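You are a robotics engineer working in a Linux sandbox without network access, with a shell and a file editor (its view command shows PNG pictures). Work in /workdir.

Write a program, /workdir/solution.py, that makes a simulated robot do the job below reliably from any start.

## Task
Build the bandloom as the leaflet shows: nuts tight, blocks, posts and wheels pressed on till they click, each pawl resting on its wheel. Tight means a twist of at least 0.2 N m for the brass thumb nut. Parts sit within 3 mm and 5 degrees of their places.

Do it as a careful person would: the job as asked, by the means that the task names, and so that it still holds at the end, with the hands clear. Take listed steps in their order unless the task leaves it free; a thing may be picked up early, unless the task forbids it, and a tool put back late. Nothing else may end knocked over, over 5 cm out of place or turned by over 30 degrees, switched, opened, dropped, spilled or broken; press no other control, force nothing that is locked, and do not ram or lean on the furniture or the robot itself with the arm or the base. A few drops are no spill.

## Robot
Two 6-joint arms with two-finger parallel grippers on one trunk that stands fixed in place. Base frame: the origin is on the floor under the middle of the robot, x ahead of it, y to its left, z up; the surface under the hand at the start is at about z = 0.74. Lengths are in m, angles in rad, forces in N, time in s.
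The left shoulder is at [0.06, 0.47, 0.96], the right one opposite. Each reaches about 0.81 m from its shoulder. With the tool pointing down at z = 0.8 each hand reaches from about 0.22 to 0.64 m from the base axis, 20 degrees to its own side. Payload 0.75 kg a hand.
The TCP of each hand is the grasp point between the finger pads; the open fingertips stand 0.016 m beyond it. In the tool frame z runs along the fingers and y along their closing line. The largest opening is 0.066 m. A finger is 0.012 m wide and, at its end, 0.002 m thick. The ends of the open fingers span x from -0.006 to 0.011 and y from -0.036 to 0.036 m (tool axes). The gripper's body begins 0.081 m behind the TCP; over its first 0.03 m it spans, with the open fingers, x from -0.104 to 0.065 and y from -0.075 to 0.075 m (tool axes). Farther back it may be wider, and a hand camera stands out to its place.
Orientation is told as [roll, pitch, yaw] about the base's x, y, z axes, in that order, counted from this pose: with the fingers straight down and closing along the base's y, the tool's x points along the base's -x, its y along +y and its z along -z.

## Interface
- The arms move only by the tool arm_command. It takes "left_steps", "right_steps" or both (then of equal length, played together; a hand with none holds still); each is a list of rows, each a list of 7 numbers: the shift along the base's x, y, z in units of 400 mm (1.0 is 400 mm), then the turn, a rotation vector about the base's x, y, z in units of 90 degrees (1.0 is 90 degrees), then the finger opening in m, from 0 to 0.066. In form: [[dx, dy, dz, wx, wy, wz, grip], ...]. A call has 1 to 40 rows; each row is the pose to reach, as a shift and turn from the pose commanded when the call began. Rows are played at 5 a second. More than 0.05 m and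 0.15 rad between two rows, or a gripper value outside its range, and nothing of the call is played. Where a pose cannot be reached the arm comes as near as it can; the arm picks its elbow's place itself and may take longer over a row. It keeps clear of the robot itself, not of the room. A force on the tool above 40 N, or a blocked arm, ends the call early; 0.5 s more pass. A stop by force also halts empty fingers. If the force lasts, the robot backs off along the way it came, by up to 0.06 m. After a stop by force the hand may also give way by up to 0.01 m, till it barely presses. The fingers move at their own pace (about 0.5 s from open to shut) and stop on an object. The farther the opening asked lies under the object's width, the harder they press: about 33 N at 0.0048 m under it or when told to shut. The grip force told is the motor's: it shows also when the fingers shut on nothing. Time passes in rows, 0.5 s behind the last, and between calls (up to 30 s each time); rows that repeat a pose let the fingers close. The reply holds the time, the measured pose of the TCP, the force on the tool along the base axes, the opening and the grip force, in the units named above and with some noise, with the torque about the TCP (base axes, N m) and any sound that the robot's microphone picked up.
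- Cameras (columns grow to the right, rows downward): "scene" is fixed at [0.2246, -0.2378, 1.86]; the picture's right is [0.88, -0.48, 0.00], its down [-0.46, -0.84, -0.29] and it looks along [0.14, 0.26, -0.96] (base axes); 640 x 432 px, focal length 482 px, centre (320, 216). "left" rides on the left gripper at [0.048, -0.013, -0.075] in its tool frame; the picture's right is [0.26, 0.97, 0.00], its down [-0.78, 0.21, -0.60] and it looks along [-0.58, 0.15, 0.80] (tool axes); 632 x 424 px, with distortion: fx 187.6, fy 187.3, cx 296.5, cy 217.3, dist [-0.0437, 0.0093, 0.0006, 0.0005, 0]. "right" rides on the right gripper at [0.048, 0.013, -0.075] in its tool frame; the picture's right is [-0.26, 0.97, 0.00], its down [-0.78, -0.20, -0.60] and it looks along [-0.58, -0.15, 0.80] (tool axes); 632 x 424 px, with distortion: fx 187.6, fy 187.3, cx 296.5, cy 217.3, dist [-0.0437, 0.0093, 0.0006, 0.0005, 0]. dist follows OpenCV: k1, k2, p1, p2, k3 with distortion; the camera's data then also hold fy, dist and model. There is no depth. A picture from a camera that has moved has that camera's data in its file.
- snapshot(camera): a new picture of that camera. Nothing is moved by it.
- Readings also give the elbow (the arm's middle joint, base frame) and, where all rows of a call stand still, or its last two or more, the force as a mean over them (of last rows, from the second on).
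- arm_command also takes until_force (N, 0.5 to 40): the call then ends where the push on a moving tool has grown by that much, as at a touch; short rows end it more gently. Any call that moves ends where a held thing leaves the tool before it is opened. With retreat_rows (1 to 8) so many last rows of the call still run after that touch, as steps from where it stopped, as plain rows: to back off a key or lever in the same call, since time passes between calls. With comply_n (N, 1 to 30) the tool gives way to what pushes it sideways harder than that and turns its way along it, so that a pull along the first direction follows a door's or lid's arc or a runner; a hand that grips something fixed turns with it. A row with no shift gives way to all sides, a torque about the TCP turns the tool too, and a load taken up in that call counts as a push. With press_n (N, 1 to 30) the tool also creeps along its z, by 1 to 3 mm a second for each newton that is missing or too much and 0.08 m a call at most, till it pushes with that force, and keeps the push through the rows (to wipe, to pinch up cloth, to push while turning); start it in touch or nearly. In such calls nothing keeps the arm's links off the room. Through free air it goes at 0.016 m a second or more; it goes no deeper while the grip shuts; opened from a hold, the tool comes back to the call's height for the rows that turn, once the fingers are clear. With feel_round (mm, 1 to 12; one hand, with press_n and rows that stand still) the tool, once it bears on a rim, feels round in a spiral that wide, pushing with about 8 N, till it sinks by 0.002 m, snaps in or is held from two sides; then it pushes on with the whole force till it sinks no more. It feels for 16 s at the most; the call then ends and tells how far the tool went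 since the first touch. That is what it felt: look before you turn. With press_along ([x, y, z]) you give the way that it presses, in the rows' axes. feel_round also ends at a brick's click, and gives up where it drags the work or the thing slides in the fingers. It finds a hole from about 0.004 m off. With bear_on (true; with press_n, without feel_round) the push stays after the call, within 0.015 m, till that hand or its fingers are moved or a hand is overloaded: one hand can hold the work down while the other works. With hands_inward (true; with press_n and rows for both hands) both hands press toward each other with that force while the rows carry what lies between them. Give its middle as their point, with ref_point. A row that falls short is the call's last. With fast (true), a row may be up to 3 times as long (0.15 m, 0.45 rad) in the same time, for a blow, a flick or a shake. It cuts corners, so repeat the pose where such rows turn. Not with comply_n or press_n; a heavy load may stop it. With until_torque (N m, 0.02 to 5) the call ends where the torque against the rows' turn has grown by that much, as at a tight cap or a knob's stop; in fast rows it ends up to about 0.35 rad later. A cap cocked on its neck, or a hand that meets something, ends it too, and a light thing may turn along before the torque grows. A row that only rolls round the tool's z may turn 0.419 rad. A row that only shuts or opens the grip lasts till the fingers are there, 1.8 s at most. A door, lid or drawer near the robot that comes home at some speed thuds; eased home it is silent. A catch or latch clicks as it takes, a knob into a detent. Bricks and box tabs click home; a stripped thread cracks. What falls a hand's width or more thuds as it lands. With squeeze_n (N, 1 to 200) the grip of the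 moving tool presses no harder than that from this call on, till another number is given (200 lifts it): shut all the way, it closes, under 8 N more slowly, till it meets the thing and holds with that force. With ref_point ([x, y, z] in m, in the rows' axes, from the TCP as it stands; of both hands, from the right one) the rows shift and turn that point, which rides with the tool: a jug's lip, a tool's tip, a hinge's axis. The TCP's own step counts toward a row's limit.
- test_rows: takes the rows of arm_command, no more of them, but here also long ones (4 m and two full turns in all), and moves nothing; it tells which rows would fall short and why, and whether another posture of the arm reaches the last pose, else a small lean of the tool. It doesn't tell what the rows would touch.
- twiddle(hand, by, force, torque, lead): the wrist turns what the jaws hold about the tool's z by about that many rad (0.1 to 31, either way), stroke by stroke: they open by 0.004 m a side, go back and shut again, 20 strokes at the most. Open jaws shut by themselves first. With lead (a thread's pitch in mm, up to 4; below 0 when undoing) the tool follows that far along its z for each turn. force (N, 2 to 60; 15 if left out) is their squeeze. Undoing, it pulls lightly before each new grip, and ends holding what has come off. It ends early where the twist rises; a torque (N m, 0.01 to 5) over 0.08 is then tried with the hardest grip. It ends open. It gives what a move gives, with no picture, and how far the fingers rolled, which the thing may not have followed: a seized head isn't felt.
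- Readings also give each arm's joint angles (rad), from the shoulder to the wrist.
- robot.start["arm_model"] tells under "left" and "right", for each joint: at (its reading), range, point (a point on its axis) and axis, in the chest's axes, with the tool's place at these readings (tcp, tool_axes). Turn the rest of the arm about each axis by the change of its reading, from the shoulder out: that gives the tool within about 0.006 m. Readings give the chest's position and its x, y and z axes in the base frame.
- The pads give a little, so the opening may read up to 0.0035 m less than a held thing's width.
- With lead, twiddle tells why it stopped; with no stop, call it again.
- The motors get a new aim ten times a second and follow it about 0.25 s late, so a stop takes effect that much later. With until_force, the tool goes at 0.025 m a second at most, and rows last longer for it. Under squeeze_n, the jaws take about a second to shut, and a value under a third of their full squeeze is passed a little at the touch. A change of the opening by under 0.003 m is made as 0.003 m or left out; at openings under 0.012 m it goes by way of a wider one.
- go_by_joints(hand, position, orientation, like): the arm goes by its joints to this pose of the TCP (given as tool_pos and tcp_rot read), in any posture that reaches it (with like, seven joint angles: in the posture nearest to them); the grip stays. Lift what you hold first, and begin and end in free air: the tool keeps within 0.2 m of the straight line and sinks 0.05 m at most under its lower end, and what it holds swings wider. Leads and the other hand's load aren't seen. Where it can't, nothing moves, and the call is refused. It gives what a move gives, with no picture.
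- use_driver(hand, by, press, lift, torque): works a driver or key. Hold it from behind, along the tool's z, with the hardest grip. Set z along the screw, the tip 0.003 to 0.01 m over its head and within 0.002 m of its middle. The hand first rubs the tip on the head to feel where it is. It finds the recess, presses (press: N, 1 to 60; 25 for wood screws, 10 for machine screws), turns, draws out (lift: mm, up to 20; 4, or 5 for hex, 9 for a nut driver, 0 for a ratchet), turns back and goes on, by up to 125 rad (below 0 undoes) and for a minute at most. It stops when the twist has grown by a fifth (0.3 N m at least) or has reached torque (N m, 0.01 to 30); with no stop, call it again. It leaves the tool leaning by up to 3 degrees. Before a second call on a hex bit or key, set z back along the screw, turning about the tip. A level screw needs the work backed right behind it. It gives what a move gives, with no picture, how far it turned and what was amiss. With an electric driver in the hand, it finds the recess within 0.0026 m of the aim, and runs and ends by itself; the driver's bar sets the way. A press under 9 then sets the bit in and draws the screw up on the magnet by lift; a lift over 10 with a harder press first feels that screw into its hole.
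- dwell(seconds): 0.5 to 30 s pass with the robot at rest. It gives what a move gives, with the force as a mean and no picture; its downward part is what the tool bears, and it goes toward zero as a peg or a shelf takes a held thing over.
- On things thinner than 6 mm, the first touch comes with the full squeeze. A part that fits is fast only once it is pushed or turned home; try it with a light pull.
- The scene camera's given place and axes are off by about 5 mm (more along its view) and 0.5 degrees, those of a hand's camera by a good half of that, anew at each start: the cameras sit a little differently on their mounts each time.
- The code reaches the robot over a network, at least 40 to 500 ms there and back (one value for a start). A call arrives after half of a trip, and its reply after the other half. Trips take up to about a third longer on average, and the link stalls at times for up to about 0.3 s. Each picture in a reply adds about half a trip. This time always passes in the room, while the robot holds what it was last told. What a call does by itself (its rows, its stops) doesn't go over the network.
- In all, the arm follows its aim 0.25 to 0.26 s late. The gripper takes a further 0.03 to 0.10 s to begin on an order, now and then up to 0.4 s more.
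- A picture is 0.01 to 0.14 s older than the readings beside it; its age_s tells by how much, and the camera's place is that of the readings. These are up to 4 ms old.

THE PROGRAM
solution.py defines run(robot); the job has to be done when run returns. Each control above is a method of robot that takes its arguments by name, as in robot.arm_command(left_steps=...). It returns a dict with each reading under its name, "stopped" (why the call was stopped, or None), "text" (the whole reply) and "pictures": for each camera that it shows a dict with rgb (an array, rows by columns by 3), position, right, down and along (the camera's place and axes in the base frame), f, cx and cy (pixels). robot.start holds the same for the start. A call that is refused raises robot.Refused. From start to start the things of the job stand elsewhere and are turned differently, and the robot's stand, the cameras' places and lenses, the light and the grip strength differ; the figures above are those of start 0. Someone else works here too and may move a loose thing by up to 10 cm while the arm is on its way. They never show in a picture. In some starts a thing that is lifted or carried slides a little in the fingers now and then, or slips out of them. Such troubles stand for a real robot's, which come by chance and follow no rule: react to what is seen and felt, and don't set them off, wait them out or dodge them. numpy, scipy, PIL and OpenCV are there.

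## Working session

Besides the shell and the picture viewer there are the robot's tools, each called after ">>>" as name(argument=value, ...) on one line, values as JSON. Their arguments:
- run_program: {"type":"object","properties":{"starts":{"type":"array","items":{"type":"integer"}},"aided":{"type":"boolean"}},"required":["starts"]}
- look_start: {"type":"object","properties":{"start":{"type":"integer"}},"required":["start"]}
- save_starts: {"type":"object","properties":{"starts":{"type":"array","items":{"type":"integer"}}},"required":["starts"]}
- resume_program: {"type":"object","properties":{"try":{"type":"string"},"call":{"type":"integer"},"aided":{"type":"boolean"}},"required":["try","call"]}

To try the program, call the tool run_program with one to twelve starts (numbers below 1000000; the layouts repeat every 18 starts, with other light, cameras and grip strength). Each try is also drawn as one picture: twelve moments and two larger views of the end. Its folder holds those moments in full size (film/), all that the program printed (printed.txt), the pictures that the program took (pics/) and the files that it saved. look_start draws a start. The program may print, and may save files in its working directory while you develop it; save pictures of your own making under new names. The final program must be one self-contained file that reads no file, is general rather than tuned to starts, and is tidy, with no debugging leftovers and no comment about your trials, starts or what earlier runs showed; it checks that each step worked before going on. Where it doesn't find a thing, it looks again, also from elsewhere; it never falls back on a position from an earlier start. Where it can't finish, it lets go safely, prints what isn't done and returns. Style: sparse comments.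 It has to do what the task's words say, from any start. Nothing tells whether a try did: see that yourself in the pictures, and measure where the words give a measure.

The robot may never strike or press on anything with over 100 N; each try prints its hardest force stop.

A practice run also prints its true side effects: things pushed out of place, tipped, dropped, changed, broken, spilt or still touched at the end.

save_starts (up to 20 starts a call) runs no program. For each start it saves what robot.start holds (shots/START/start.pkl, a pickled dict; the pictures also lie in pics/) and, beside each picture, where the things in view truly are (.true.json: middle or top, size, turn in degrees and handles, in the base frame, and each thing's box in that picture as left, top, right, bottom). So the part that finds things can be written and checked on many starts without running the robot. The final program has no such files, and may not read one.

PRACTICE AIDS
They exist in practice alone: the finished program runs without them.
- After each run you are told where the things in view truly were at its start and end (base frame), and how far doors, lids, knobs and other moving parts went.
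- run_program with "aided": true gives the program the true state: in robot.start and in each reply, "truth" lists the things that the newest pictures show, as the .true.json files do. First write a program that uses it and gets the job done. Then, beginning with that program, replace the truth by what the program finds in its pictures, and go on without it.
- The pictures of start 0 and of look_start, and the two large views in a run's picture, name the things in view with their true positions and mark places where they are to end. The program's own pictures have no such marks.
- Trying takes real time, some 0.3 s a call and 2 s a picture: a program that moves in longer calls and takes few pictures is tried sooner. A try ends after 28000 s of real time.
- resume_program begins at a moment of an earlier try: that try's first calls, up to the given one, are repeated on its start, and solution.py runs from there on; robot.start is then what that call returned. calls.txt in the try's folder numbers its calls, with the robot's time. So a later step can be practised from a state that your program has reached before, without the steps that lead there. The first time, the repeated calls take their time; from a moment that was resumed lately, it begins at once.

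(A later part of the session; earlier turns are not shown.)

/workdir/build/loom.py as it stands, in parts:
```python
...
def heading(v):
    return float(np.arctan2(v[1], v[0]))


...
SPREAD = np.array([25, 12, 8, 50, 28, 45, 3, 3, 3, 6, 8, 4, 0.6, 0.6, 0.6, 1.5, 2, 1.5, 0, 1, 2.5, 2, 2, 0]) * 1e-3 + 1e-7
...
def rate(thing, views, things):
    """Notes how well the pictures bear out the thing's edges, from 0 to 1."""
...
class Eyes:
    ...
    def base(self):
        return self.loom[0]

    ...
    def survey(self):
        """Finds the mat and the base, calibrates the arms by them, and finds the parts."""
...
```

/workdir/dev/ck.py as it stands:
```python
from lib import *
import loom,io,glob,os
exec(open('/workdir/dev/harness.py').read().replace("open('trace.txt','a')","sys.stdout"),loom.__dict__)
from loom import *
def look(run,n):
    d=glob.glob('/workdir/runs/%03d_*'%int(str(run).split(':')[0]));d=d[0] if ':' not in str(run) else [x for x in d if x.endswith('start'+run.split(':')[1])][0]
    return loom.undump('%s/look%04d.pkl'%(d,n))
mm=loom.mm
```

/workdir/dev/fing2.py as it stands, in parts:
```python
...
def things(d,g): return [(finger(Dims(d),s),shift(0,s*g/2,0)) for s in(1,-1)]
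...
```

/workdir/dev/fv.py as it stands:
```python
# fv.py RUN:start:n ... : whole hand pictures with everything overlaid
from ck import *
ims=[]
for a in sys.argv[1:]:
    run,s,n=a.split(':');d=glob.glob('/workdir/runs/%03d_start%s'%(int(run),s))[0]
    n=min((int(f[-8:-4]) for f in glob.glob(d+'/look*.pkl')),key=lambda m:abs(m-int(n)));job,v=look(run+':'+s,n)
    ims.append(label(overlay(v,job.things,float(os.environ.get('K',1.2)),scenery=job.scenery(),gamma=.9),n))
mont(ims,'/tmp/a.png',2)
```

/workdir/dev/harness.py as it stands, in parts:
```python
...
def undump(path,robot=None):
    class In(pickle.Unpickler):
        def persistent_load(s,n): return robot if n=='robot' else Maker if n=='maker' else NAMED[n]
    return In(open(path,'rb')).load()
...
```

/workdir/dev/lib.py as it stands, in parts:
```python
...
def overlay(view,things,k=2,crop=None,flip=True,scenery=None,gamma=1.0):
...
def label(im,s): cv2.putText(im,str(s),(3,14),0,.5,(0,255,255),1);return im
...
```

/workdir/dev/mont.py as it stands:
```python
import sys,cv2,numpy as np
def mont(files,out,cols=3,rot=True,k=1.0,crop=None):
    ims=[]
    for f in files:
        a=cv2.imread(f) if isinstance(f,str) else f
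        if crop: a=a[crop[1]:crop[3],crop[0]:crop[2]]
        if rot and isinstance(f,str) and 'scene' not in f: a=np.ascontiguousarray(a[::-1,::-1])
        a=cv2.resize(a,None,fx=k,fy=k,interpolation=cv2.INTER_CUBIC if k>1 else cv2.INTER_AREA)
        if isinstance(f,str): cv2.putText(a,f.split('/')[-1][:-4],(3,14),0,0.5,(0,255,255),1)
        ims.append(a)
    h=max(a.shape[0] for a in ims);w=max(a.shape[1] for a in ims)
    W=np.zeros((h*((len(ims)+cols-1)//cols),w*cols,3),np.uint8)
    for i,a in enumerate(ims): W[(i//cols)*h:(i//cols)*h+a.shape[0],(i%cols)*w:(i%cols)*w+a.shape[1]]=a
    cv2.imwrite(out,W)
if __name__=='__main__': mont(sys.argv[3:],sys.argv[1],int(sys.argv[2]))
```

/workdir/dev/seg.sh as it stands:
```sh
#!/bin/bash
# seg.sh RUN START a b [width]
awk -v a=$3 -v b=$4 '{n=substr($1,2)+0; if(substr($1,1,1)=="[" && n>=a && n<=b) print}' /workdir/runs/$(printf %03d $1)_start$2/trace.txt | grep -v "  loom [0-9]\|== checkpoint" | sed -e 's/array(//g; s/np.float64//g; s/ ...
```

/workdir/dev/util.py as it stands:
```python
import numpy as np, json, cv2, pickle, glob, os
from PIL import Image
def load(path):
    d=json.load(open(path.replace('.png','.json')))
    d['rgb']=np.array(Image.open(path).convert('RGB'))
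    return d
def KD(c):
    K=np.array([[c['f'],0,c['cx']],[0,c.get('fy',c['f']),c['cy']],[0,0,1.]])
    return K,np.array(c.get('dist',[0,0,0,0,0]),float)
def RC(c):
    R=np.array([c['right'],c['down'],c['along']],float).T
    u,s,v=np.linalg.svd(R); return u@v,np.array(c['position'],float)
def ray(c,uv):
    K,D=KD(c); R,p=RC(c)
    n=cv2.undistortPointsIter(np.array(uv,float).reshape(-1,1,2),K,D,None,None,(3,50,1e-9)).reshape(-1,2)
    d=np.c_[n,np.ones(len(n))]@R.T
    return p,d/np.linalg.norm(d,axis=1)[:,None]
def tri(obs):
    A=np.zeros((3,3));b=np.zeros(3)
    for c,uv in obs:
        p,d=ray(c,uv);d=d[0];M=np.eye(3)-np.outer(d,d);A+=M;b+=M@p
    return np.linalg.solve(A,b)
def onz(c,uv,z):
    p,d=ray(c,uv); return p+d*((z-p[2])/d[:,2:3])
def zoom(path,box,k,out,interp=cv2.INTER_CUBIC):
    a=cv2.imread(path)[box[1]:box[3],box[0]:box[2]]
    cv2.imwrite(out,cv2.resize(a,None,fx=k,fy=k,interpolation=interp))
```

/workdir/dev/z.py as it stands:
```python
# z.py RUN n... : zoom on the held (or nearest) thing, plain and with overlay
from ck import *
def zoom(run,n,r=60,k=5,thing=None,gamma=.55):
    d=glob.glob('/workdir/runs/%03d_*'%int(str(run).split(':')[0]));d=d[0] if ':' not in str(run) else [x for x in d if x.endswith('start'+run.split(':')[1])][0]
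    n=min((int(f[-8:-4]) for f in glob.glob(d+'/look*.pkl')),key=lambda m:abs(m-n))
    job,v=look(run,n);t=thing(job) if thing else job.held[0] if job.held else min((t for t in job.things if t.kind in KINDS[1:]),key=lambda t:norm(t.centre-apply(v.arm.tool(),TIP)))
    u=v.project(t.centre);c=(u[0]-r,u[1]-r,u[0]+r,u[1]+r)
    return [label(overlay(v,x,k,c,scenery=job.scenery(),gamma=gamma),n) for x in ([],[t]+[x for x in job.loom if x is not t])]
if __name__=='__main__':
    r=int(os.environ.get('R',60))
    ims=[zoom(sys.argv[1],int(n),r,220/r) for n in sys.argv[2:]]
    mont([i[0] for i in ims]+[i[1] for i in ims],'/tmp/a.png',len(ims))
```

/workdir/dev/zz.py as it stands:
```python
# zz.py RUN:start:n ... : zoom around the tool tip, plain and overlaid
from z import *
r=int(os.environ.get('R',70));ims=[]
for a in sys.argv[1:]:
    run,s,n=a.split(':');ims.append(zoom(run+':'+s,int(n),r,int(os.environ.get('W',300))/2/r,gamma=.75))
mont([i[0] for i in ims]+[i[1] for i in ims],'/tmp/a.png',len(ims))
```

View /tmp/a.png

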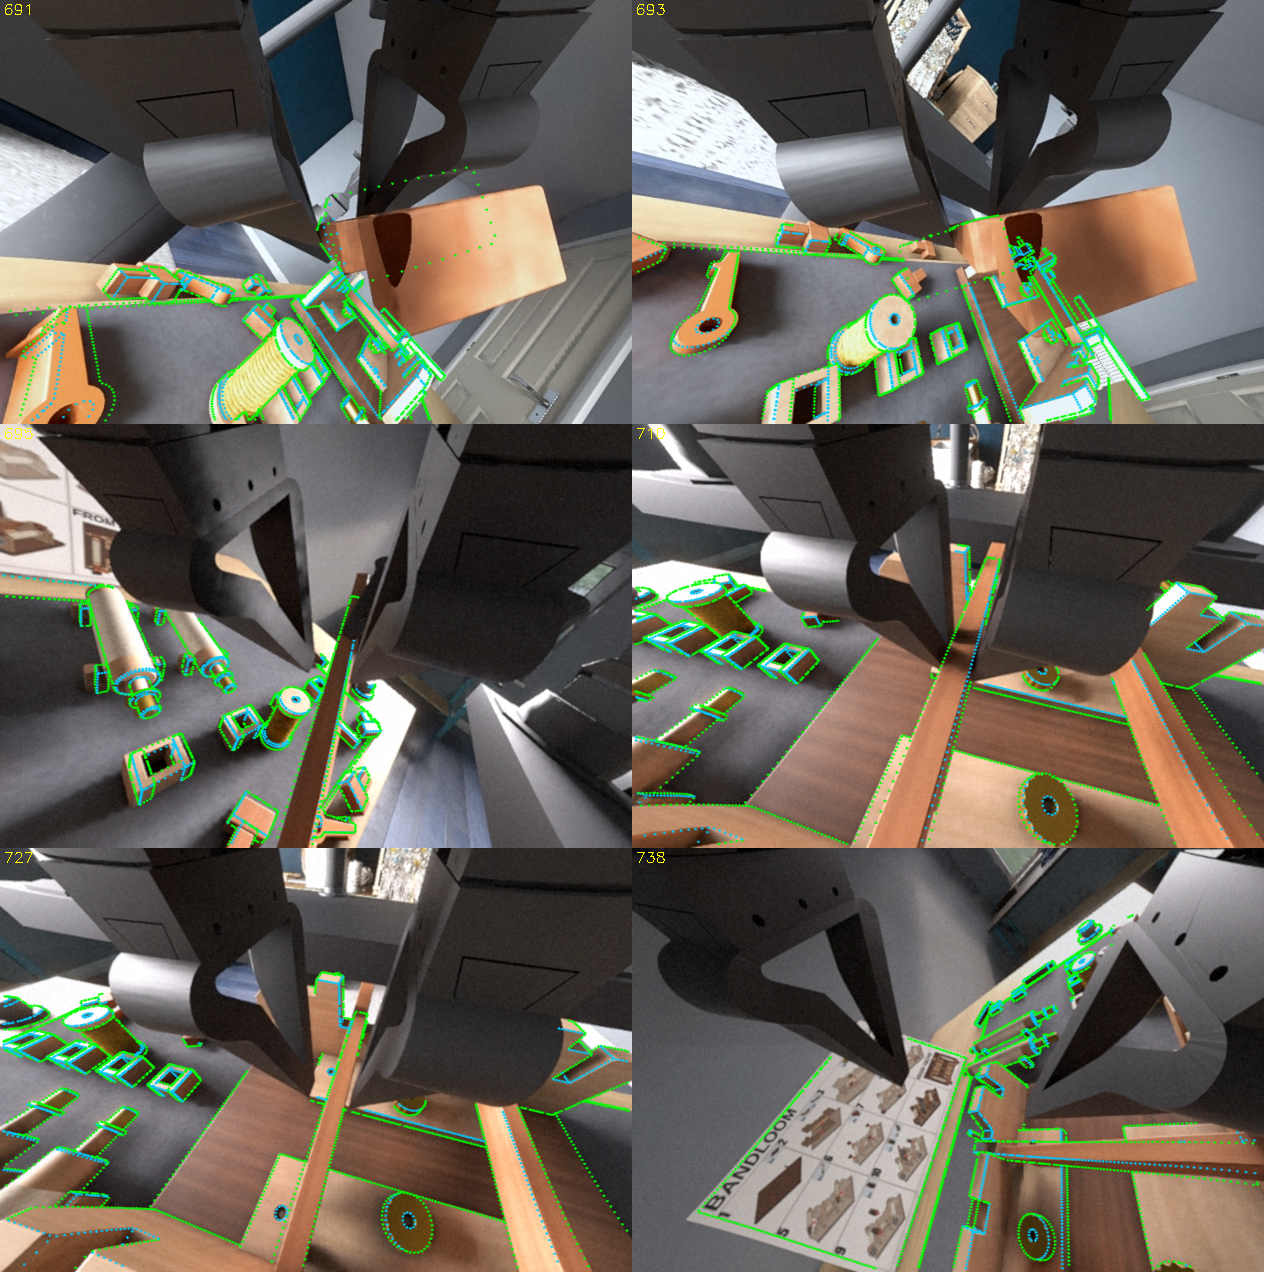

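```bash
cd /workdir/dev; K=.8 python fv.py 40:24:662 40:24:667 40:24:676 40:24:681; ./seg.sh 40 35 190 300
```

```text
[190] tap -2.1 -1.4 8.0 4.9 10.6 -0.2 [-1.7 1.3 6.9]
[192] hold 0.1 0.0 -0.0 -7.5 15.0 1.1 fit 0.67
[196] hover -0.2 0.4 11.7 1.9 4.6 -2.0
[197] tap -0.8 1.2 11.2 8.1 5.6 2.0 [-1.8 0.1 9.1]
[199] hold 0.4 0.0 -0.6 -17.4 54.6 3.7 fit 0.68
[199] spiral 2.3 2.2 12.0 -30.4 49.5 -2.7 [ 2.8 -2.2 3.9]
[200] tap 0.3 1.7 11.4 7.5 3.9 0.7 [-0.1 0.5 8.4]
[202] hold -0.1 0.0 0.2 1.9 37.1 0.6 fit 0.71
[202] spiral 0.7 2.3 11.5 -21.0 28.6 0.1 [-6.1 3.1 9.1]
[203] tap -1.8 1.8 11.4 9.2 10.7 4.1 [-0.9 0.4 6.9]
[205] hold -0.1 0.1 0.1 -5.5 -4.4 0.8 fit 0.72
[209] hover 2.4 -1.8 12.3 -1.3 -7.4 -0.3
[210] tap -0.2 0.0 11.3 4.6 4.0 -1.6 [-1.6 1.4 7.5]
[212] hold 0.2 0.2 -0.1 -19.7 41.1 4.0 fit 0.71
[212] spiral 7.9 0.2 6.1 -29.3 22.9 -6.9 [-9.6 3.6 8.6]
[213] tap 6.9 3.9 2.0 -3.4 -9.0 -7.2 [-4.9 1. 6.1]
[214] tap 6.4 4.5 1.8 5.0 -13.8 -11.3 [-1.7 -0.2 11. ]
[215] hold 0.5 -0.4 -1.5 -1.1 345.8 -1.8 fit 0.66
[215] in 7.6 4.6 3.3 -293.6 156.8 -12.9
[218] sight 1 0.46
[218] placed 3.8 0.1 10.3 -13.6 -17.7 0.0 nut
[228] sight 4 0.22
[228] placed -1.4 -0.2 1.6 -2.0 45.9 0.0 nut
[228] MISHAP the nut is not in its place
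[229] loom fit 0.79 0.80 -0.6 0.0 0.0 -0.0 0.0 6.0
[229] lost nut [0.4756 0.187 0.784 ]
[237] refind nut 0.02 0.60 [([0.4646, 0.1789, 0.7841]), 1.0)]
[237] plan nut 7.7 ['L25', 'R14', 'L25']
[239] seen 1.0 0.5 0.3 36.5 41.9 13.6 fit 0.63
[241] seen 0.4 -0.1 0.8 6.7 7.4 2.5 fit 0.65
[247] close left nut miss 0.4 -0.4 0.1 -0.7 2.7 0.1 gap 25.8 25.0 33.5
[249] hold 1.1 -0.5 -1.2 8.9 19.8 5.3 fit 0.71
[249] plan nut 7.9 ['L26', 'R14', 'L25']
[251] hold -0.3 0.0 0.1 11.8 32.6 7.1 fit 0.72
[253] across fit 0.56
[257] close right nut miss -0.8 -0.4 0.5 -0.0 -6.7 -0.8 gap 13.4 14.0 32.9
[261] hold -0.8 -1.6 0.7 -3.1 0.2 22.2 fit 0.68
[261] plan nut 4.6 ['R13', 'L25']
[263] hold 0.2 -0.2 0.1 17.3 0.4 5.0 fit 0.70
[265] across fit 0.59
[271] close left nut miss -0.2 0.5 0.5 -0.5 -2.0 2.1 gap 24.4 25.0 32.7
[275] hold 1.9 -0.7 -2.4 -5.0 88.0 -0.2 fit 0.70
[275] plan nut 2.1 ['L24']
[277] hold -0.6 0.1 0.2 -9.1 -65.5 1.2 fit 0.66
[279] hold 0.2 0.0 -0.3 -2.9 13.3 -0.1 fit 0.64
[283] hover -1.2 0.7 15.2 0.7 4.3 2.1
[284] tap -2.3 0.2 14.4 6.0 9.4 3.2 [-2. 1. 5.4]
[286] hold 0.0 0.1 -0.6 -34.6 -34.1 2.0 fit 0.62
[286] spiral 1.1 -1.8 11.6 48.5 -6.9 5.9 [ 5.5 -3.6 -1.7]
[287] tap -3.2 -0.6 8.9 3.6 10.6 5.2 [ 2.1 -0.1 5.1]
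[289] hold 0.3 -0.0 -0.5 -29.0 31.8 -1.2 fit 0.65
[289] spiral -0.8 -0.6 7.8 10.7 52.8 6.9 [-6.8 5.2 8.1]
[290] tap -2.6 -1.2 7.6 2.1 10.3 6.9 [-0.1 0.7 7.2]
[291] hold 0.2 -0.0 -0.4 -13.7 15.8 -0.7 fit 0.64
[291] in -0.9 -0.7 7.9 7.1 30.7 7.5
[294] sight 1 0.63
[294] placed -0.2 -0.1 7.1 32.5 -6.1 0.0 nut
[294] approach left 0.11 [0 0 0] 0 19 30
```

View /tmp/a.png

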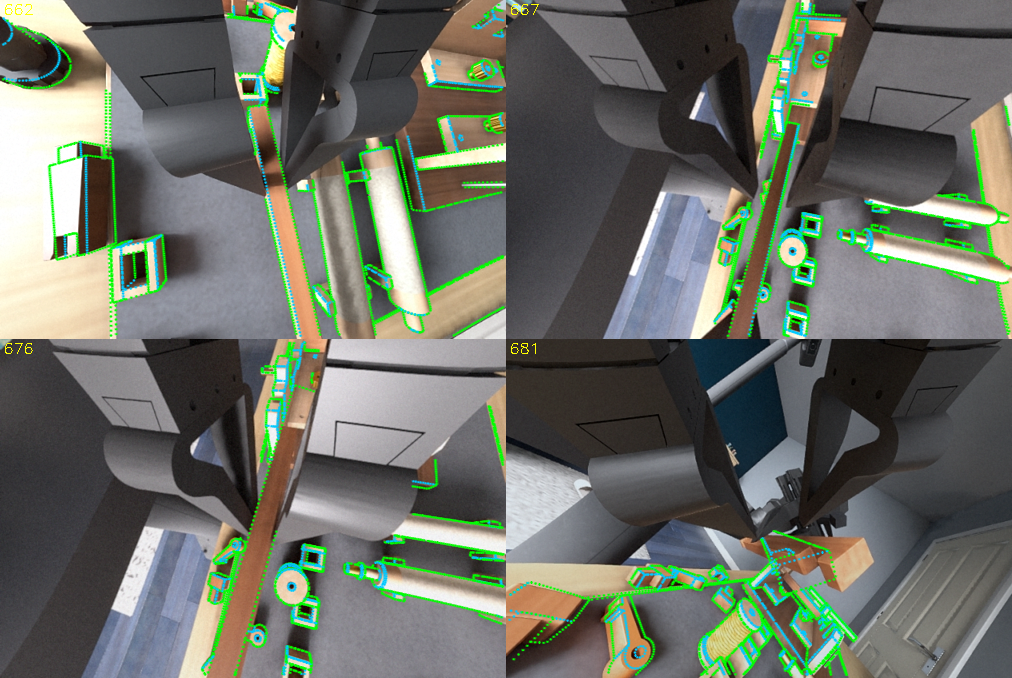

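```bash
cd /workdir/dev; cat > st.py <<'E'
# st.py RUN... : per kind, what the insertions looked like
import sys,glob,re,numpy as np,collections
R=collections.defaultdict(list)
for run in sys.argv[1:]:
  for d in sorted(glob.glob('/workdir/runs/%03d_*'%int(run))):
    s=d.split('start')[1];kind=None;n=0;inn=None
    for l in open(d+'/trace.txt'):
        w=l.split()
        if len(w)<2: continue
        if w[1]=='plan': kind=w[2];n=0;inn=None
        elif w[1]=='spiral': n+=1
        elif w[1]=='in': inn=[float(x) for x in w[2:8]]
        elif w[1]=='sight': fit=float(w[3])
        elif w[1]=='MISHAP' and 'not go in' in l: R[kind].append((s,w[0],15,None,None,0));inn=None
        elif w[1]=='placed' and inn: R[kind].append((s,w[0],n,inn,[float(x) for x in w[2:8]],fit));inn=None
for k,l in R.items():
    ok=[x for x in l if x[5]>.45];t=np.array([x[3] for x in ok]);p=np.array([x[4] for x in ok])
    print('%-7s n %d searches'%(k,len(l)),''.join('%x'%min(15,x[2]) for x in l),'in',np.median(t[:,:3],0).round(1),t[:,:3].std(0).round(1),'placed',np.median(p[:,:3],0).round(1),p[:,:3].std(0).round(1),'fit',np.percentile([x[5] for x in l],[10,50]).round(2),'| low:',' '.join('%s%s%.2f'%(x[0],x[1],x[5]) for x in l if x[5]<.47))
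E
python st.py 40; ./seg.sh 40 23 1 200 | head -70
```

```text
plain   n 16 searches 002ff410030011f0 in [-0.1 -0.2  1.4] [6.1 4.4 1.2] placed [ 0.2 -0.1  0.6] [0.7 0.3 0.6] fit [0.   0.68] | low: 23[634]0.00 23[692]0.00 23[742]0.29 34[1790]0.00
eared   n 10 searches 0002010501 in [-0.   0.   0.8] [0.8 0.7 0.7] placed [ 0.  -0.   0.2] [0.1 0.2 0.2] fit [0.62 0.72] | low: 
nut     n 20 searches 20110000014112001152 in [ 0.1 -0.2  6.7] [1.7 1.1 0.9] placed [-0.2 -0.   6.3] [0.9 0.6 1.5] fit [0.56 0.64] | low: 35[218]0.46
brace   n 19 searches 000002000fff6110101 in [0.4 0.  0.7] [0.4 1.4 1.2] placed [0.1 0.2 0. ] [0.5 0.3 2.7] fit [0.   0.68] | low: 27[786]0.00 27[876]0.00 27[938]0.00
beam    n 12 searches 000000000001 in [-0.  -0.1  0.8] [0.5 1.1 0.9] placed [ 0.1 -0.2  0.2] [0.2 0.8 0.9] fit [0.7  0.73] | low: 
block   n 26 searches 00001111000010001000110100 in [0.  0.5 3.2] [1.3 2.9 2.1] placed [-0.1  0.2  1.3] [0.5 0.9 3.5] fit [0.54 0.6 ] | low: 
wheel   n 12 searches 210100101000 in [-0.3 -0.6 -0.4] [4.2 3.  3.8] placed [-0.2 -0.6 -0.6] [0.6 0.4 0.3] fit [0.57 0.63] | low: 
pawl    n 18 searches 2200000000f5006622 in [ 0.8 -1.3 -0.5] [1.  2.1 1.4] placed [ 0.3 -1.4 -0.6] [0.4 2.  0.9] fit [0.35 0.46] | low: 26[1009]0.44 26[1057]0.46 26[1119]0.42 26[1227]0.39 26[1367]0.43 26[1414]0.42 27[1841]0.00 29[1128]0.44 30[1369]0.25
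post    n 7 searches 1301022 in [-0.1 -0.6  1.6] [0.6 0.4 1.1] placed [-0.2 -0.4  0.5] [0.6 0.4 7.9] fit [0.48 0.61] | low: 33[1381]0.36
bobbin  n 2 searches 14 in [-0.1  0.5 -1.7] [0.1 0.3 0.9] placed [-0.5 -0.2  0.5] [0.2 0.4 0.8] fit [0.72 0.76] | low: 
heddle  n 1 searches 0 in [-0.2  1.1 -1.5] [0. 0. 0.] placed [-0.6  0.5 -1.9] [0. 0. 0.] fit [0.66 0.66] | low: 
[97] search [('block', [ 0.3622, -0.1917, 0.7535]), (-0.02))]
[97] pla 20 ear 16 hed -8 bea 16,11 bra 8,-1 pos -24- whe 14,-12 bob -6 blo 12,-7,-29,-2 nut 51,10 paw -21,-22
[98] loom fit 0.65 0.65 1.3 2.3 -0.1 0.0 0.1 0.1
[98] lost brace [ 0.5469 -0.2189 0.7552]
[107] refind brace 0.02 0.75 [([ 0.5445, -0.2195, 0.76 ]), (0.32))]
[107] lost block [ 0.4666 -0.2555 0.7489]
[115] refind block 0.02 0.66 [([ 0.4642, -0.2557, 0.753 ]), (0.23))]
[115] lost bobbin [ 0.3395 -0.1125 0.773 ]
[123] refind bobbin 0.02 0.46 [([ 0.3401, -0.12 , 0.7806]), (0.04))]
[123] lost heddle [0.6318 0.7301 0.7461]
[132] refind heddle 0.02 0.34 []
[145] refind heddle 0.11 0.30 []
[179] search [('heddle', [ 0.3579, -0.2432, 0.754 ]), (-0.03))]
[179] lost wheel [ 0.5373 -0.3196 0.7543]
[187] refind wheel 0.02 0.39 []
```

```bash
cd /workdir/dev; cat lib.py | head -30; cat > sv.py <<'E'
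# sv.py RUN:start ... : survey scene overlay and the calibration
from ck import *
ims=[]
for a in sys.argv[1:]:
    run,s=a.split(':');d=glob.glob('/workdir/runs/%03d_start%s'%(int(run),s))[0]
    job,views=loom.undump(d+'/survey.pkl')
    print(s,'mat',job.things[0].T[:3,3],'%.1f'%np.degrees(heading(job.things[0].T[:3,0])),'base',job.base.T[:3,3],'%.1f'%np.degrees(heading(job.base.T[:3,0])))
    for arm in job.arms: print('   ',mm(arm.errors[:18]/SPREAD[:18]/1e3))
    print('    fits',' '.join('%.0f'%(100*rate(job.things[0],[v],job.things)) for v in views),'|',' '.join('%.0f'%(100*rate(job.base,[v],job.things)) for v in views))
    ims.append(label(overlay(job.scene,job.things,1.2,gamma=.9),s))
mont(ims,'/tmp/a.png',2)
E
python sv.py 40:23 40:34 40:19 40:29
```

```text
import sys,glob,json
sys.path.insert(0,'/workdir/build')
from loom import *
from util import load
from mont import mont
def overlay(view,things,k=2,crop=None,flip=True,scenery=None,gamma=1.0):
    im=view.rgb[...,::-1]
    if gamma!=1: im=(255*(im/255.)**gamma).astype(np.uint8)
    im=cv2.resize(np.ascontiguousarray(im),None,fx=k,fy=k,interpolation=cv2.INTER_CUBIC)
    for t in things:
        e=Edges(view,t.shape,t.T,in_front(view,t,things if scenery is None else scenery),not getattr(t,'in_hand',False))
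        if not len(e): continue
        P,uv,n,G=e.place(t.T)
        for (u,v),o in zip((uv+.5)*k-.5,e.outline): cv2.circle(im,(int(u*16),int(v*16)),10,(0,255,0) if o else (255,200,0),-1,cv2.LINE_AA,4)
    if crop is not None:
        x0,y0,x1,y1=[int(c*k) for c in crop];m=max(0,-x0,-y0,x1-im.shape[1],y1-im.shape[0])
        im=cv2.copyMakeBorder(im,m,m,m,m,0)[y0+m:y1+m,x0+m:x1+m]
    return np.ascontiguousarray(im[::-1,::-1]) if flip else np.ascontiguousarray(im)
def topdown(view,z,x0,x1,y0,y1,s=4000):
    xs=x1-(np.arange(int((x1-x0)*s))+.5)/s;ys=y1-(np.arange(int((y1-y0)*s))+.5)/s
    X,Y=np.meshgrid(xs,ys,indexing='ij');uv=view.project(np.stack([X,Y,np.full_like(X,z)],-1)).astype(np.float32)
    return cv2.remap(np.ascontiguousarray(view.rgb[...,::-1]),uv,None,cv2.INTER_CUBIC)
def label(im,s): cv2.putText(im,str(s),(3,14),0,.5,(0,255,255),1);return im
def truth(n): return json.load(open('/workdir/shots/%d/pics/000_scene.true.json'%(n%18)))['things']
23 mat [ 0.482  -0.054   0.7497] -1.4 base [0.5198 0.0957 0.7631] -91.1
    -1.1 -0.8 -0.6 0.8 -0.2 -0.6 -0.4 2.2 -2.3 -1.0 0.4 -0.2 9.0 -3.6 -7.5 -3.8 0.0 0.2
    1.6 -4.5 3.9 -2.2 -0.0 0.3 1.1 0.1 -8.7 4.8 -3.5 0.3 1.3 -3.4 4.4 -1.4 -0.7 -3.2
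    fits 62 53 50 52 58 51 31 30 31 35 51 34 26 30 30 27 37 36 29 38 60 49 60 56 56 | 47 44 57 40 44 48 56 52 52 52 42 0 0 43 51 40 35 50 26 47 51 55 46 48 47
34 mat [0.491  0.0394 0.7487] -0.3 base [0.5285 0.1994 0.7645] -90.8
    -0.4 -0.4 -0.1 0.2 -0.9 1.5 -0.8 1.2 -1.0 -1.1 0.0 -0.1 -5.7 3.3 10.2 1.8 -1.4 1.5
    -0.7 0.8 0.7 0.7 -0.7 1.7 -0.4 0.2 -1.3 3.5 -1.9 -0.1 2.8 -2.6 1.1 -2.9 -0.3 1.4
    fits 57 52 64 38 56 47 33 30 61 35 47 39 50 34 33 38 52 40 36 61 65 59 54 62 67 | 67 61 62 54 66 66 61 62 60 60 69 62 0 56 15 48 68 58 56 61 69 47 59 53 37
19 mat [0.4946 0.1878 0.749 ] 0.1 base [0.5302 0.1971 0.7639] -90.0
    1.3 0.4 -0.3 -2.1 -0.4 0.5 -0.4 1.1 -1.1 -1.5 -0.8 0.2 -0.6 0.7 -5.9 -0.0 0.1 -0.2
    -0.7 0.2 0.0 1.0 -0.5 0.1 0.3 -1.5 -0.8 0.6 -0.7 -0.1 -11.5 0.3 5.4 1.7 1.9 4.2
    fits 71 73 72 71 77 72 76 67 74 69 69 62 75 72 73 69 74 75 72 77 75 67 72 68 74 | 68 75 68 77 62 73 65 69 67 72 70 67 64 61 66 71 68 75 68 67 70 72 54 73 49
29 mat [0.4916 0.0898 0.7488] -0.0 base [0.5273 0.0987 0.764 ] -90.1
    -0.5 1.4 0.1 0.9 0.0 0.4 -0.0 -0.1 -0.1 0.2 -1.2 -0.1 4.0 -0.5 -2.3 2.1 -1.0 0.7
    -0.4 0.2 0.5 0.4 0.3 -0.1 0.4 -0.7 -0.4 0.5 -0.4 -0.1 -0.5 -0.3 1.9 0.3 -0.0 -0.3
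    fits 66 68 71 66 66 70 66 69 61 69 64 67 70 65 70 69 67 62 69 59 62 68 64 64 63 | 74 69 68 73 67 65 60 51 59 59 57 64 60 59 67 61 65 55 57 57 58 67 67 56 68
```

View /tmp/a.png

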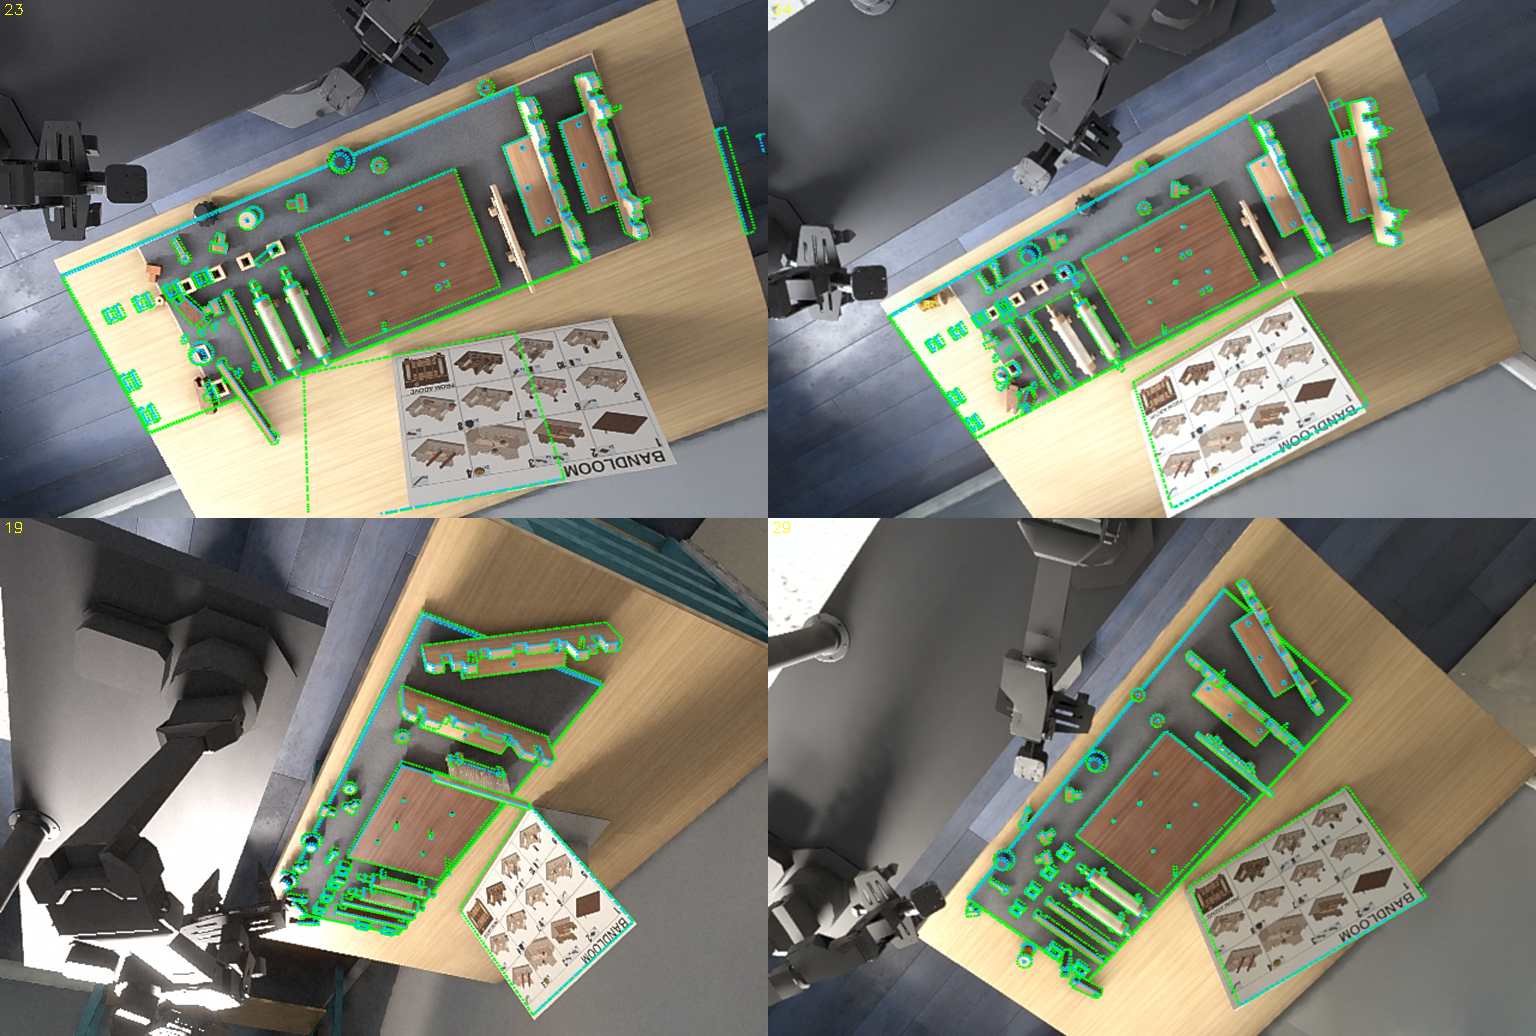

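```bash
cd /workdir/dev; ./seg.sh 40 22 1300 1343; R=80 W=260 python zz.py 40:22:1312 40:22:1322 40:22:1332 40:22:1345 40:22:1362 40:33:1381; sed -n '/^def find_slab/,/^def fit_mount/p' ../src/e_calibrate.py
```

```text
[1301] hover -0.0 0.3 13.6 2.2 0.5 1.7
[1302] tap 2.4 1.4 11.6 8.3 -11.3 2.4 [-0.2 -1. 8.8]
[1304] hold 1.7 -1.1 -1.2 34.5 -0.1 -10.0 fit 0.54
[1304] spiral -2.5 2.0 12.8 13.0 22.0 5.1 [ 1.6 -2.4 5.6]
[1305] tap 0.3 2.8 12.4 14.7 -10.4 -0.2 [-2.6 4.3 10.6]
[1307] hold -7.5 -0.8 -0.1 23.0 -143.3 16.7 fit 0.65
[1307] spiral -3.5 -6.0 12.7 -129.1 17.3 -16.4 [-2.5 5.4 11.9]
[1308] tap -1.7 -0.0 12.8 12.9 -5.7 1.8 [-2.5 3.4 10.9]
[1310] hold -6.0 -0.1 -1.3 1.1 -174.6 -9.0 fit 0.69
[1314] hover -0.6 0.1 14.8 3.0 2.6 -0.6
[1315] tap -1.9 0.6 12.5 9.1 -0.2 3.8 [-4.2 5.1 8.5]
[1317] hold 1.7 0.7 1.6 -25.8 30.4 -4.4 fit 0.57
[1317] spiral -0.8 -0.2 4.4 31.3 -22.6 -7.4 [ 2. -1.7 1.4]
[1318] tap 1.7 -0.6 0.3 4.3 -6.0 1.6 [-1.5 1.3 2.5]
[1319] hold 0.2 0.3 0.3 -3.6 6.4 -3.8 fit 0.56
[1319] in -0.4 -0.5 0.1 12.0 -11.0 3.5
[1320] press 6 2.1 0.2 -0.3 [ 3.4 -4.1 8.6]
[1321] press 10 2.1 -0.2 -0.4 [ 3. -5.6 11.1]
[1322] press 14 2.1 -0.7 -0.6 [ 2.4 -4.5 12.6]
[1323] press 18 1.9 -1.1 -0.7 [ 2.1 -4.4 12.7]
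[1324] press 22 1.8 -1.2 -0.8 [ 4.2 -5.9 15.1]
[1325] press 26 1.8 -1.2 -0.8 [ 2.7 -3.7 17.4]
[1326] press 30 1.9 -1.4 -0.9 [ 3.1 -5.7 17.1]
[1327] press 34 1.9 -1.9 -1.1 [ 2.9 -3.9 19.9]
[1328] press 38 1.9 -2.0 -1.3 [ 2.8 -4.8 26.3]
[1332] sight 1 0.56
[1332] placed -1.1 -0.4 20.0 -12.5 -16.5 12.7 post
[1343] sight 4 0.50
[1343] placed 0.1 -1.9 -0.3 -3.1 -13.4 5.8 post
[1343] approach left 0.00 [0. 0. 0.] 0 -103 119
def find_slab(scene, kind, level, middle, reach, yaws, inward, slide=0.0):
    """The flat rectangular thing near `middle` whose tones step by `inward` across its rim."""
    def scores(options):
        T = kind.resting(kind.ups[0], options[:, 2], options[:, :2], level).astype(np.float32)
        inner, outer = (scene.project(apply(T, np.float32(rim + normal * d))) for d in (-width, width))
        return (np.tanh(sample(tone, inner) - sample(tone, outer)) * ~scene.covered.ravel()[scene.cells(inner)]).mean(1)

    tone, (a, b, _) = cv2.blur(tones(scene.rgb) @ np.float32(inward), (3, 3)), kind.shape.hi - kind.shape.middle
    s = np.linspace(-0.95, 0.95, 14)[:, None]
    normal = np.repeat([EX, -EX, EY, -EY], len(s), 0)
    rim = kind.shape.middle + normal * (a, b, 0) + np.concatenate([s * b * EY] * 2 + [s * a * EX] * 2)
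    best = np.r_[middle, np.mean(yaws)]
    for span, step, width in ((np.r_[reach, np.ptp(yaws) / 2], (0.012, 0.012, 0.04), 0.012), ((0.012, 0.012, 0.04), (0.002, 0.002, 0.006), 0.004)):
        options = best + grid(*[np.arange(-r, r + d / 2, d) for r, d in zip(span, step)])
        best = options[np.argmax(np.concatenate([scores(part) for part in np.array_split(options, 30)]))]
    poses = kind.resting(kind.ups[0], best[2], best[:2], level) @ pose(p=grid([0], np.arange(-slide, slide + 0.005, 0.01), [0]))
    shifts = grid(*[np.arange(-0.004, 0.0041, 0.002)] * 2, [0])
    i, j = best_of(edge_scores(scene, kind.shape, poses, shifts, 1, 400))
    thing = Thing(kind, moved(poses[i], shifts[j]))
    adjust([(scene, thing)], [[thing]], spread((0.005, 0.005, 0, 0, 0, 0.02)), (2, 1.5, 1))
    return thing


def fit_mount(arm, views):
```

View /tmp/a.png

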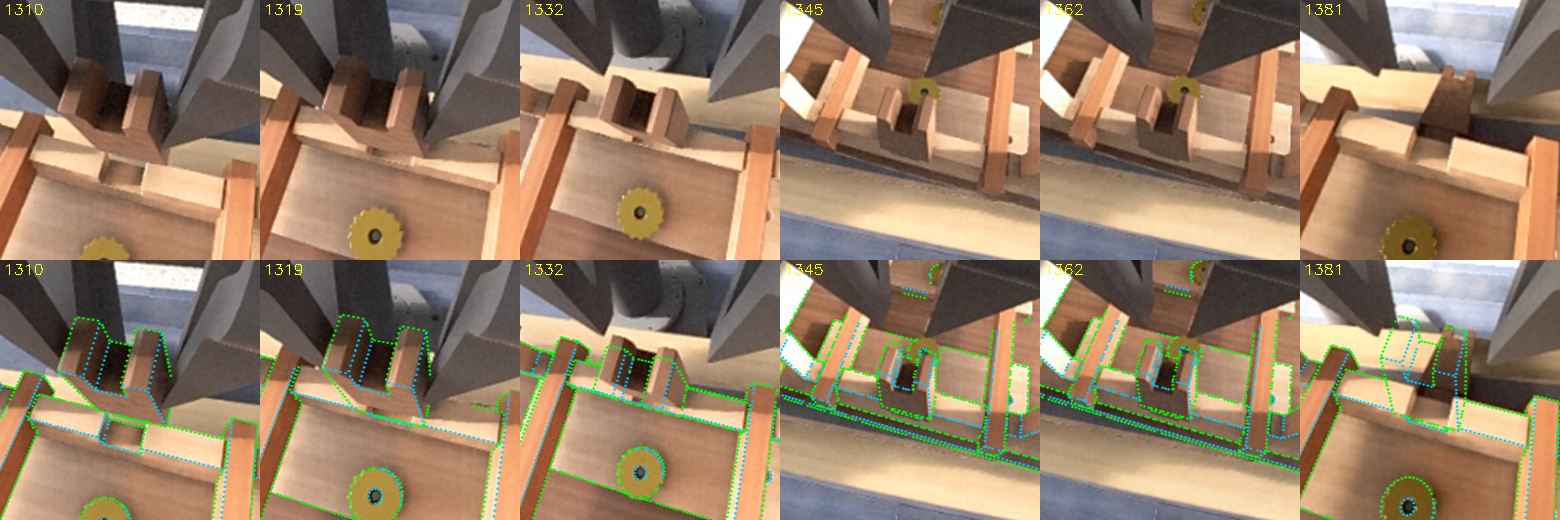

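View /workdir/runs/040_start22/film.png

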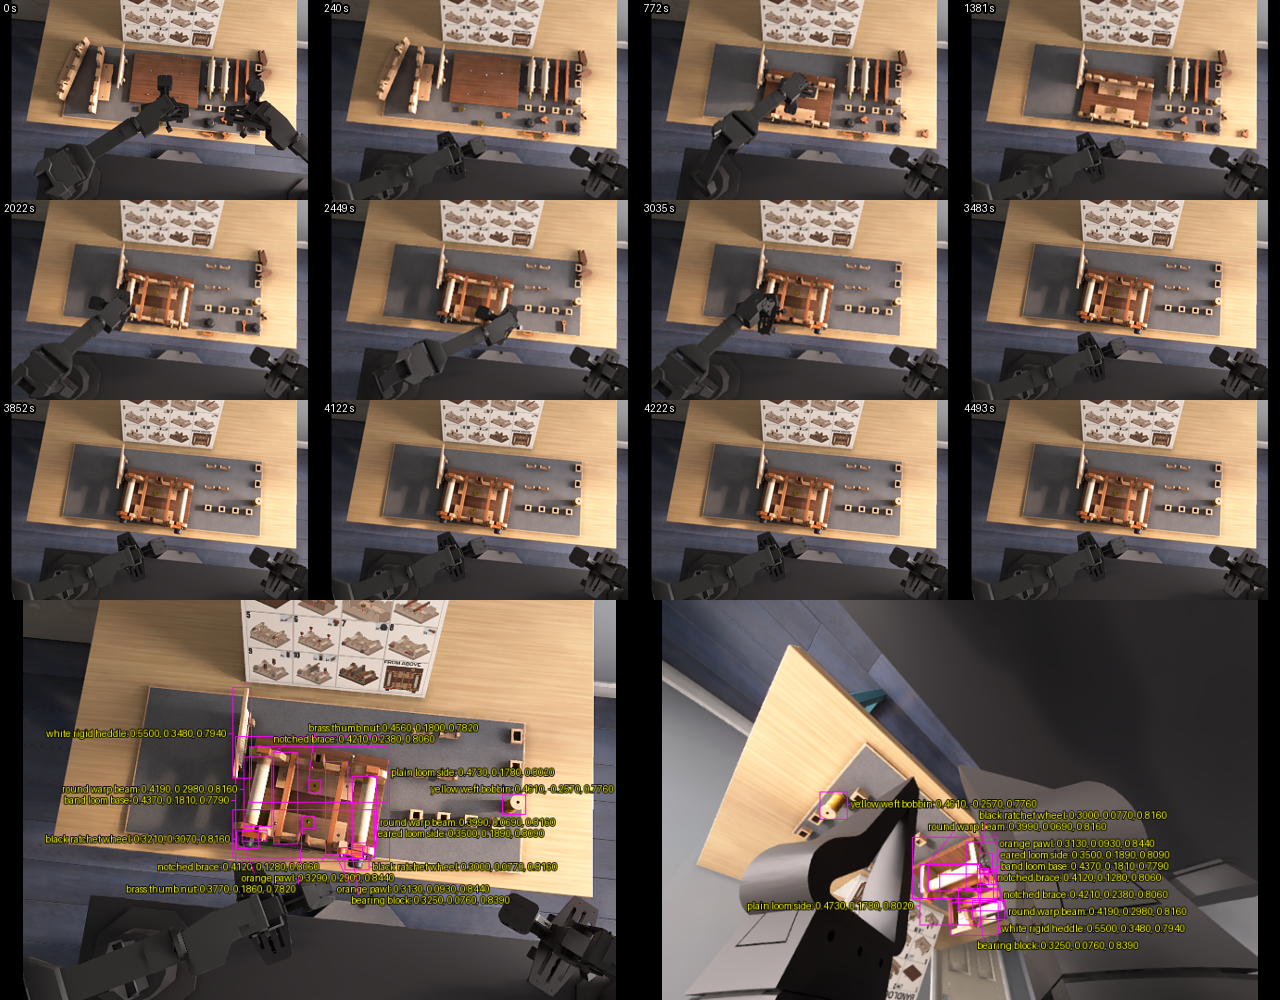

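```bash
cd /workdir/dev; ./seg.sh 40 27 470 510 | grep -v twist | tail -8; ./seg.sh 40 27 440 505 | grep twist | tail -12; ./seg.sh 40 27 715 760; K=.8 python fv.py 40:27:740 40:27:760 40:27:850 40:27:925
```

```text
[478] in 0.4 0.2 7.1 -3.5 -5.6 -3.9
[481] sight 1 0.57
[481] placed -0.3 0.2 7.0 7.1 28.2 0.0 nut
[481] approach left 0.10 [0 0 0] 0 -61 30
[505] sight 1 0.56
[505] placed -1.0 0.2 5.7 -32.8 -3.1 0.0 nut
[505] MISHAP the nut does not come tight
[508] loom fit 0.75 0.75 0.3 1.3 0.0 -0.0 0.0 -2.7
[446] twist 2.50 0.18 4.3 -0.0 14.5 24.2
[447] twist 2.58 0.18 4.4 -0.1 14.5 24.2
[448] twist 2.66 0.25 4.4 -0.2 14.5 24.2
[449] twist 2.74 0.28 4.6 -0.2 14.7 24.2
[716] hold -1.0 0.4 -0.5 -2.8 -21.3 -0.4 fit 0.67
[716] plan brace 2.7 ['R11', 'L11']
[718] hold 1.2 -0.4 0.7 9.4 20.7 2.4 fit 0.68
[720] across fit 0.71
[726] close left brace miss -0.7 1.2 1.0 -3.1 0.5 0.7 gap 11.0 11.4 33.3
[730] hold 1.4 1.0 0.0 -8.5 -8.2 -6.4 fit 0.69
[730] plan brace 0.7 ['L11']
[732] hold 0.2 -0.1 -0.8 -4.2 -44.3 2.9 fit 0.68
[734] hold 1.1 0.1 0.9 -6.4 24.8 -4.6 fit 0.68
[738] hover -0.7 0.6 21.8 2.4 3.8 -0.3
[739] tap -1.1 0.9 12.5 4.7 6.4 0.2 [-2. 1. 0.5]
[740] tap -0.9 0.3 10.8 -7.4 6.7 -2.3 [-7.1 4.8 6.9]
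[742] hold 0.2 0.0 -0.7 -5.1 -37.6 -4.0 fit 0.75
[742] spiral 0.5 -0.8 11.8 26.4 10.6 -1.9 [-13.9 7.9 12. ]
[743] tap -1.1 -1.4 10.8 -11.4 7.7 -2.7 [-3.7 1.8 7.9]
[745] hold -0.1 -0.0 -1.1 -2.4 -42.3 -3.2 fit 0.74
[745] spiral 0.5 -0.2 12.3 32.6 9.6 -2.1 [-3.4 4.7 8.9]
[746] tap -0.9 -0.9 11.3 -14.7 5.8 -0.5 [-6.9 2.7 6.9]
[748] hold 0.3 -0.1 -0.4 0.2 -31.0 -3.4 fit 0.76
[752] hover -1.2 -2.1 14.1 -4.4 2.3 -6.6
[753] tap -1.1 -2.4 11.8 -9.0 3.6 -4.8 [-8.1 2.2 4.7]
[755] hold 0.3 0.1 -0.2 -2.9 -26.4 -1.9 fit 0.74
[755] spiral 0.4 -1.4 12.6 15.0 4.7 -1.1 [-6.3 4.4 9.8]
[756] tap -1.1 -2.5 12.6 6.2 4.8 -2.2 [-8.2 2.8 13.2]
[758] hold 0.2 -0.1 -0.4 -4.5 -35.8 6.6 fit 0.76
[758] spiral 0.5 4.4 12.8 20.9 -2.8 -2.1 [-5.1 1. 6.2]
[759] tap -0.8 3.9 11.2 -6.7 9.3 -4.0 [-15.4 7.2 9.4]
```

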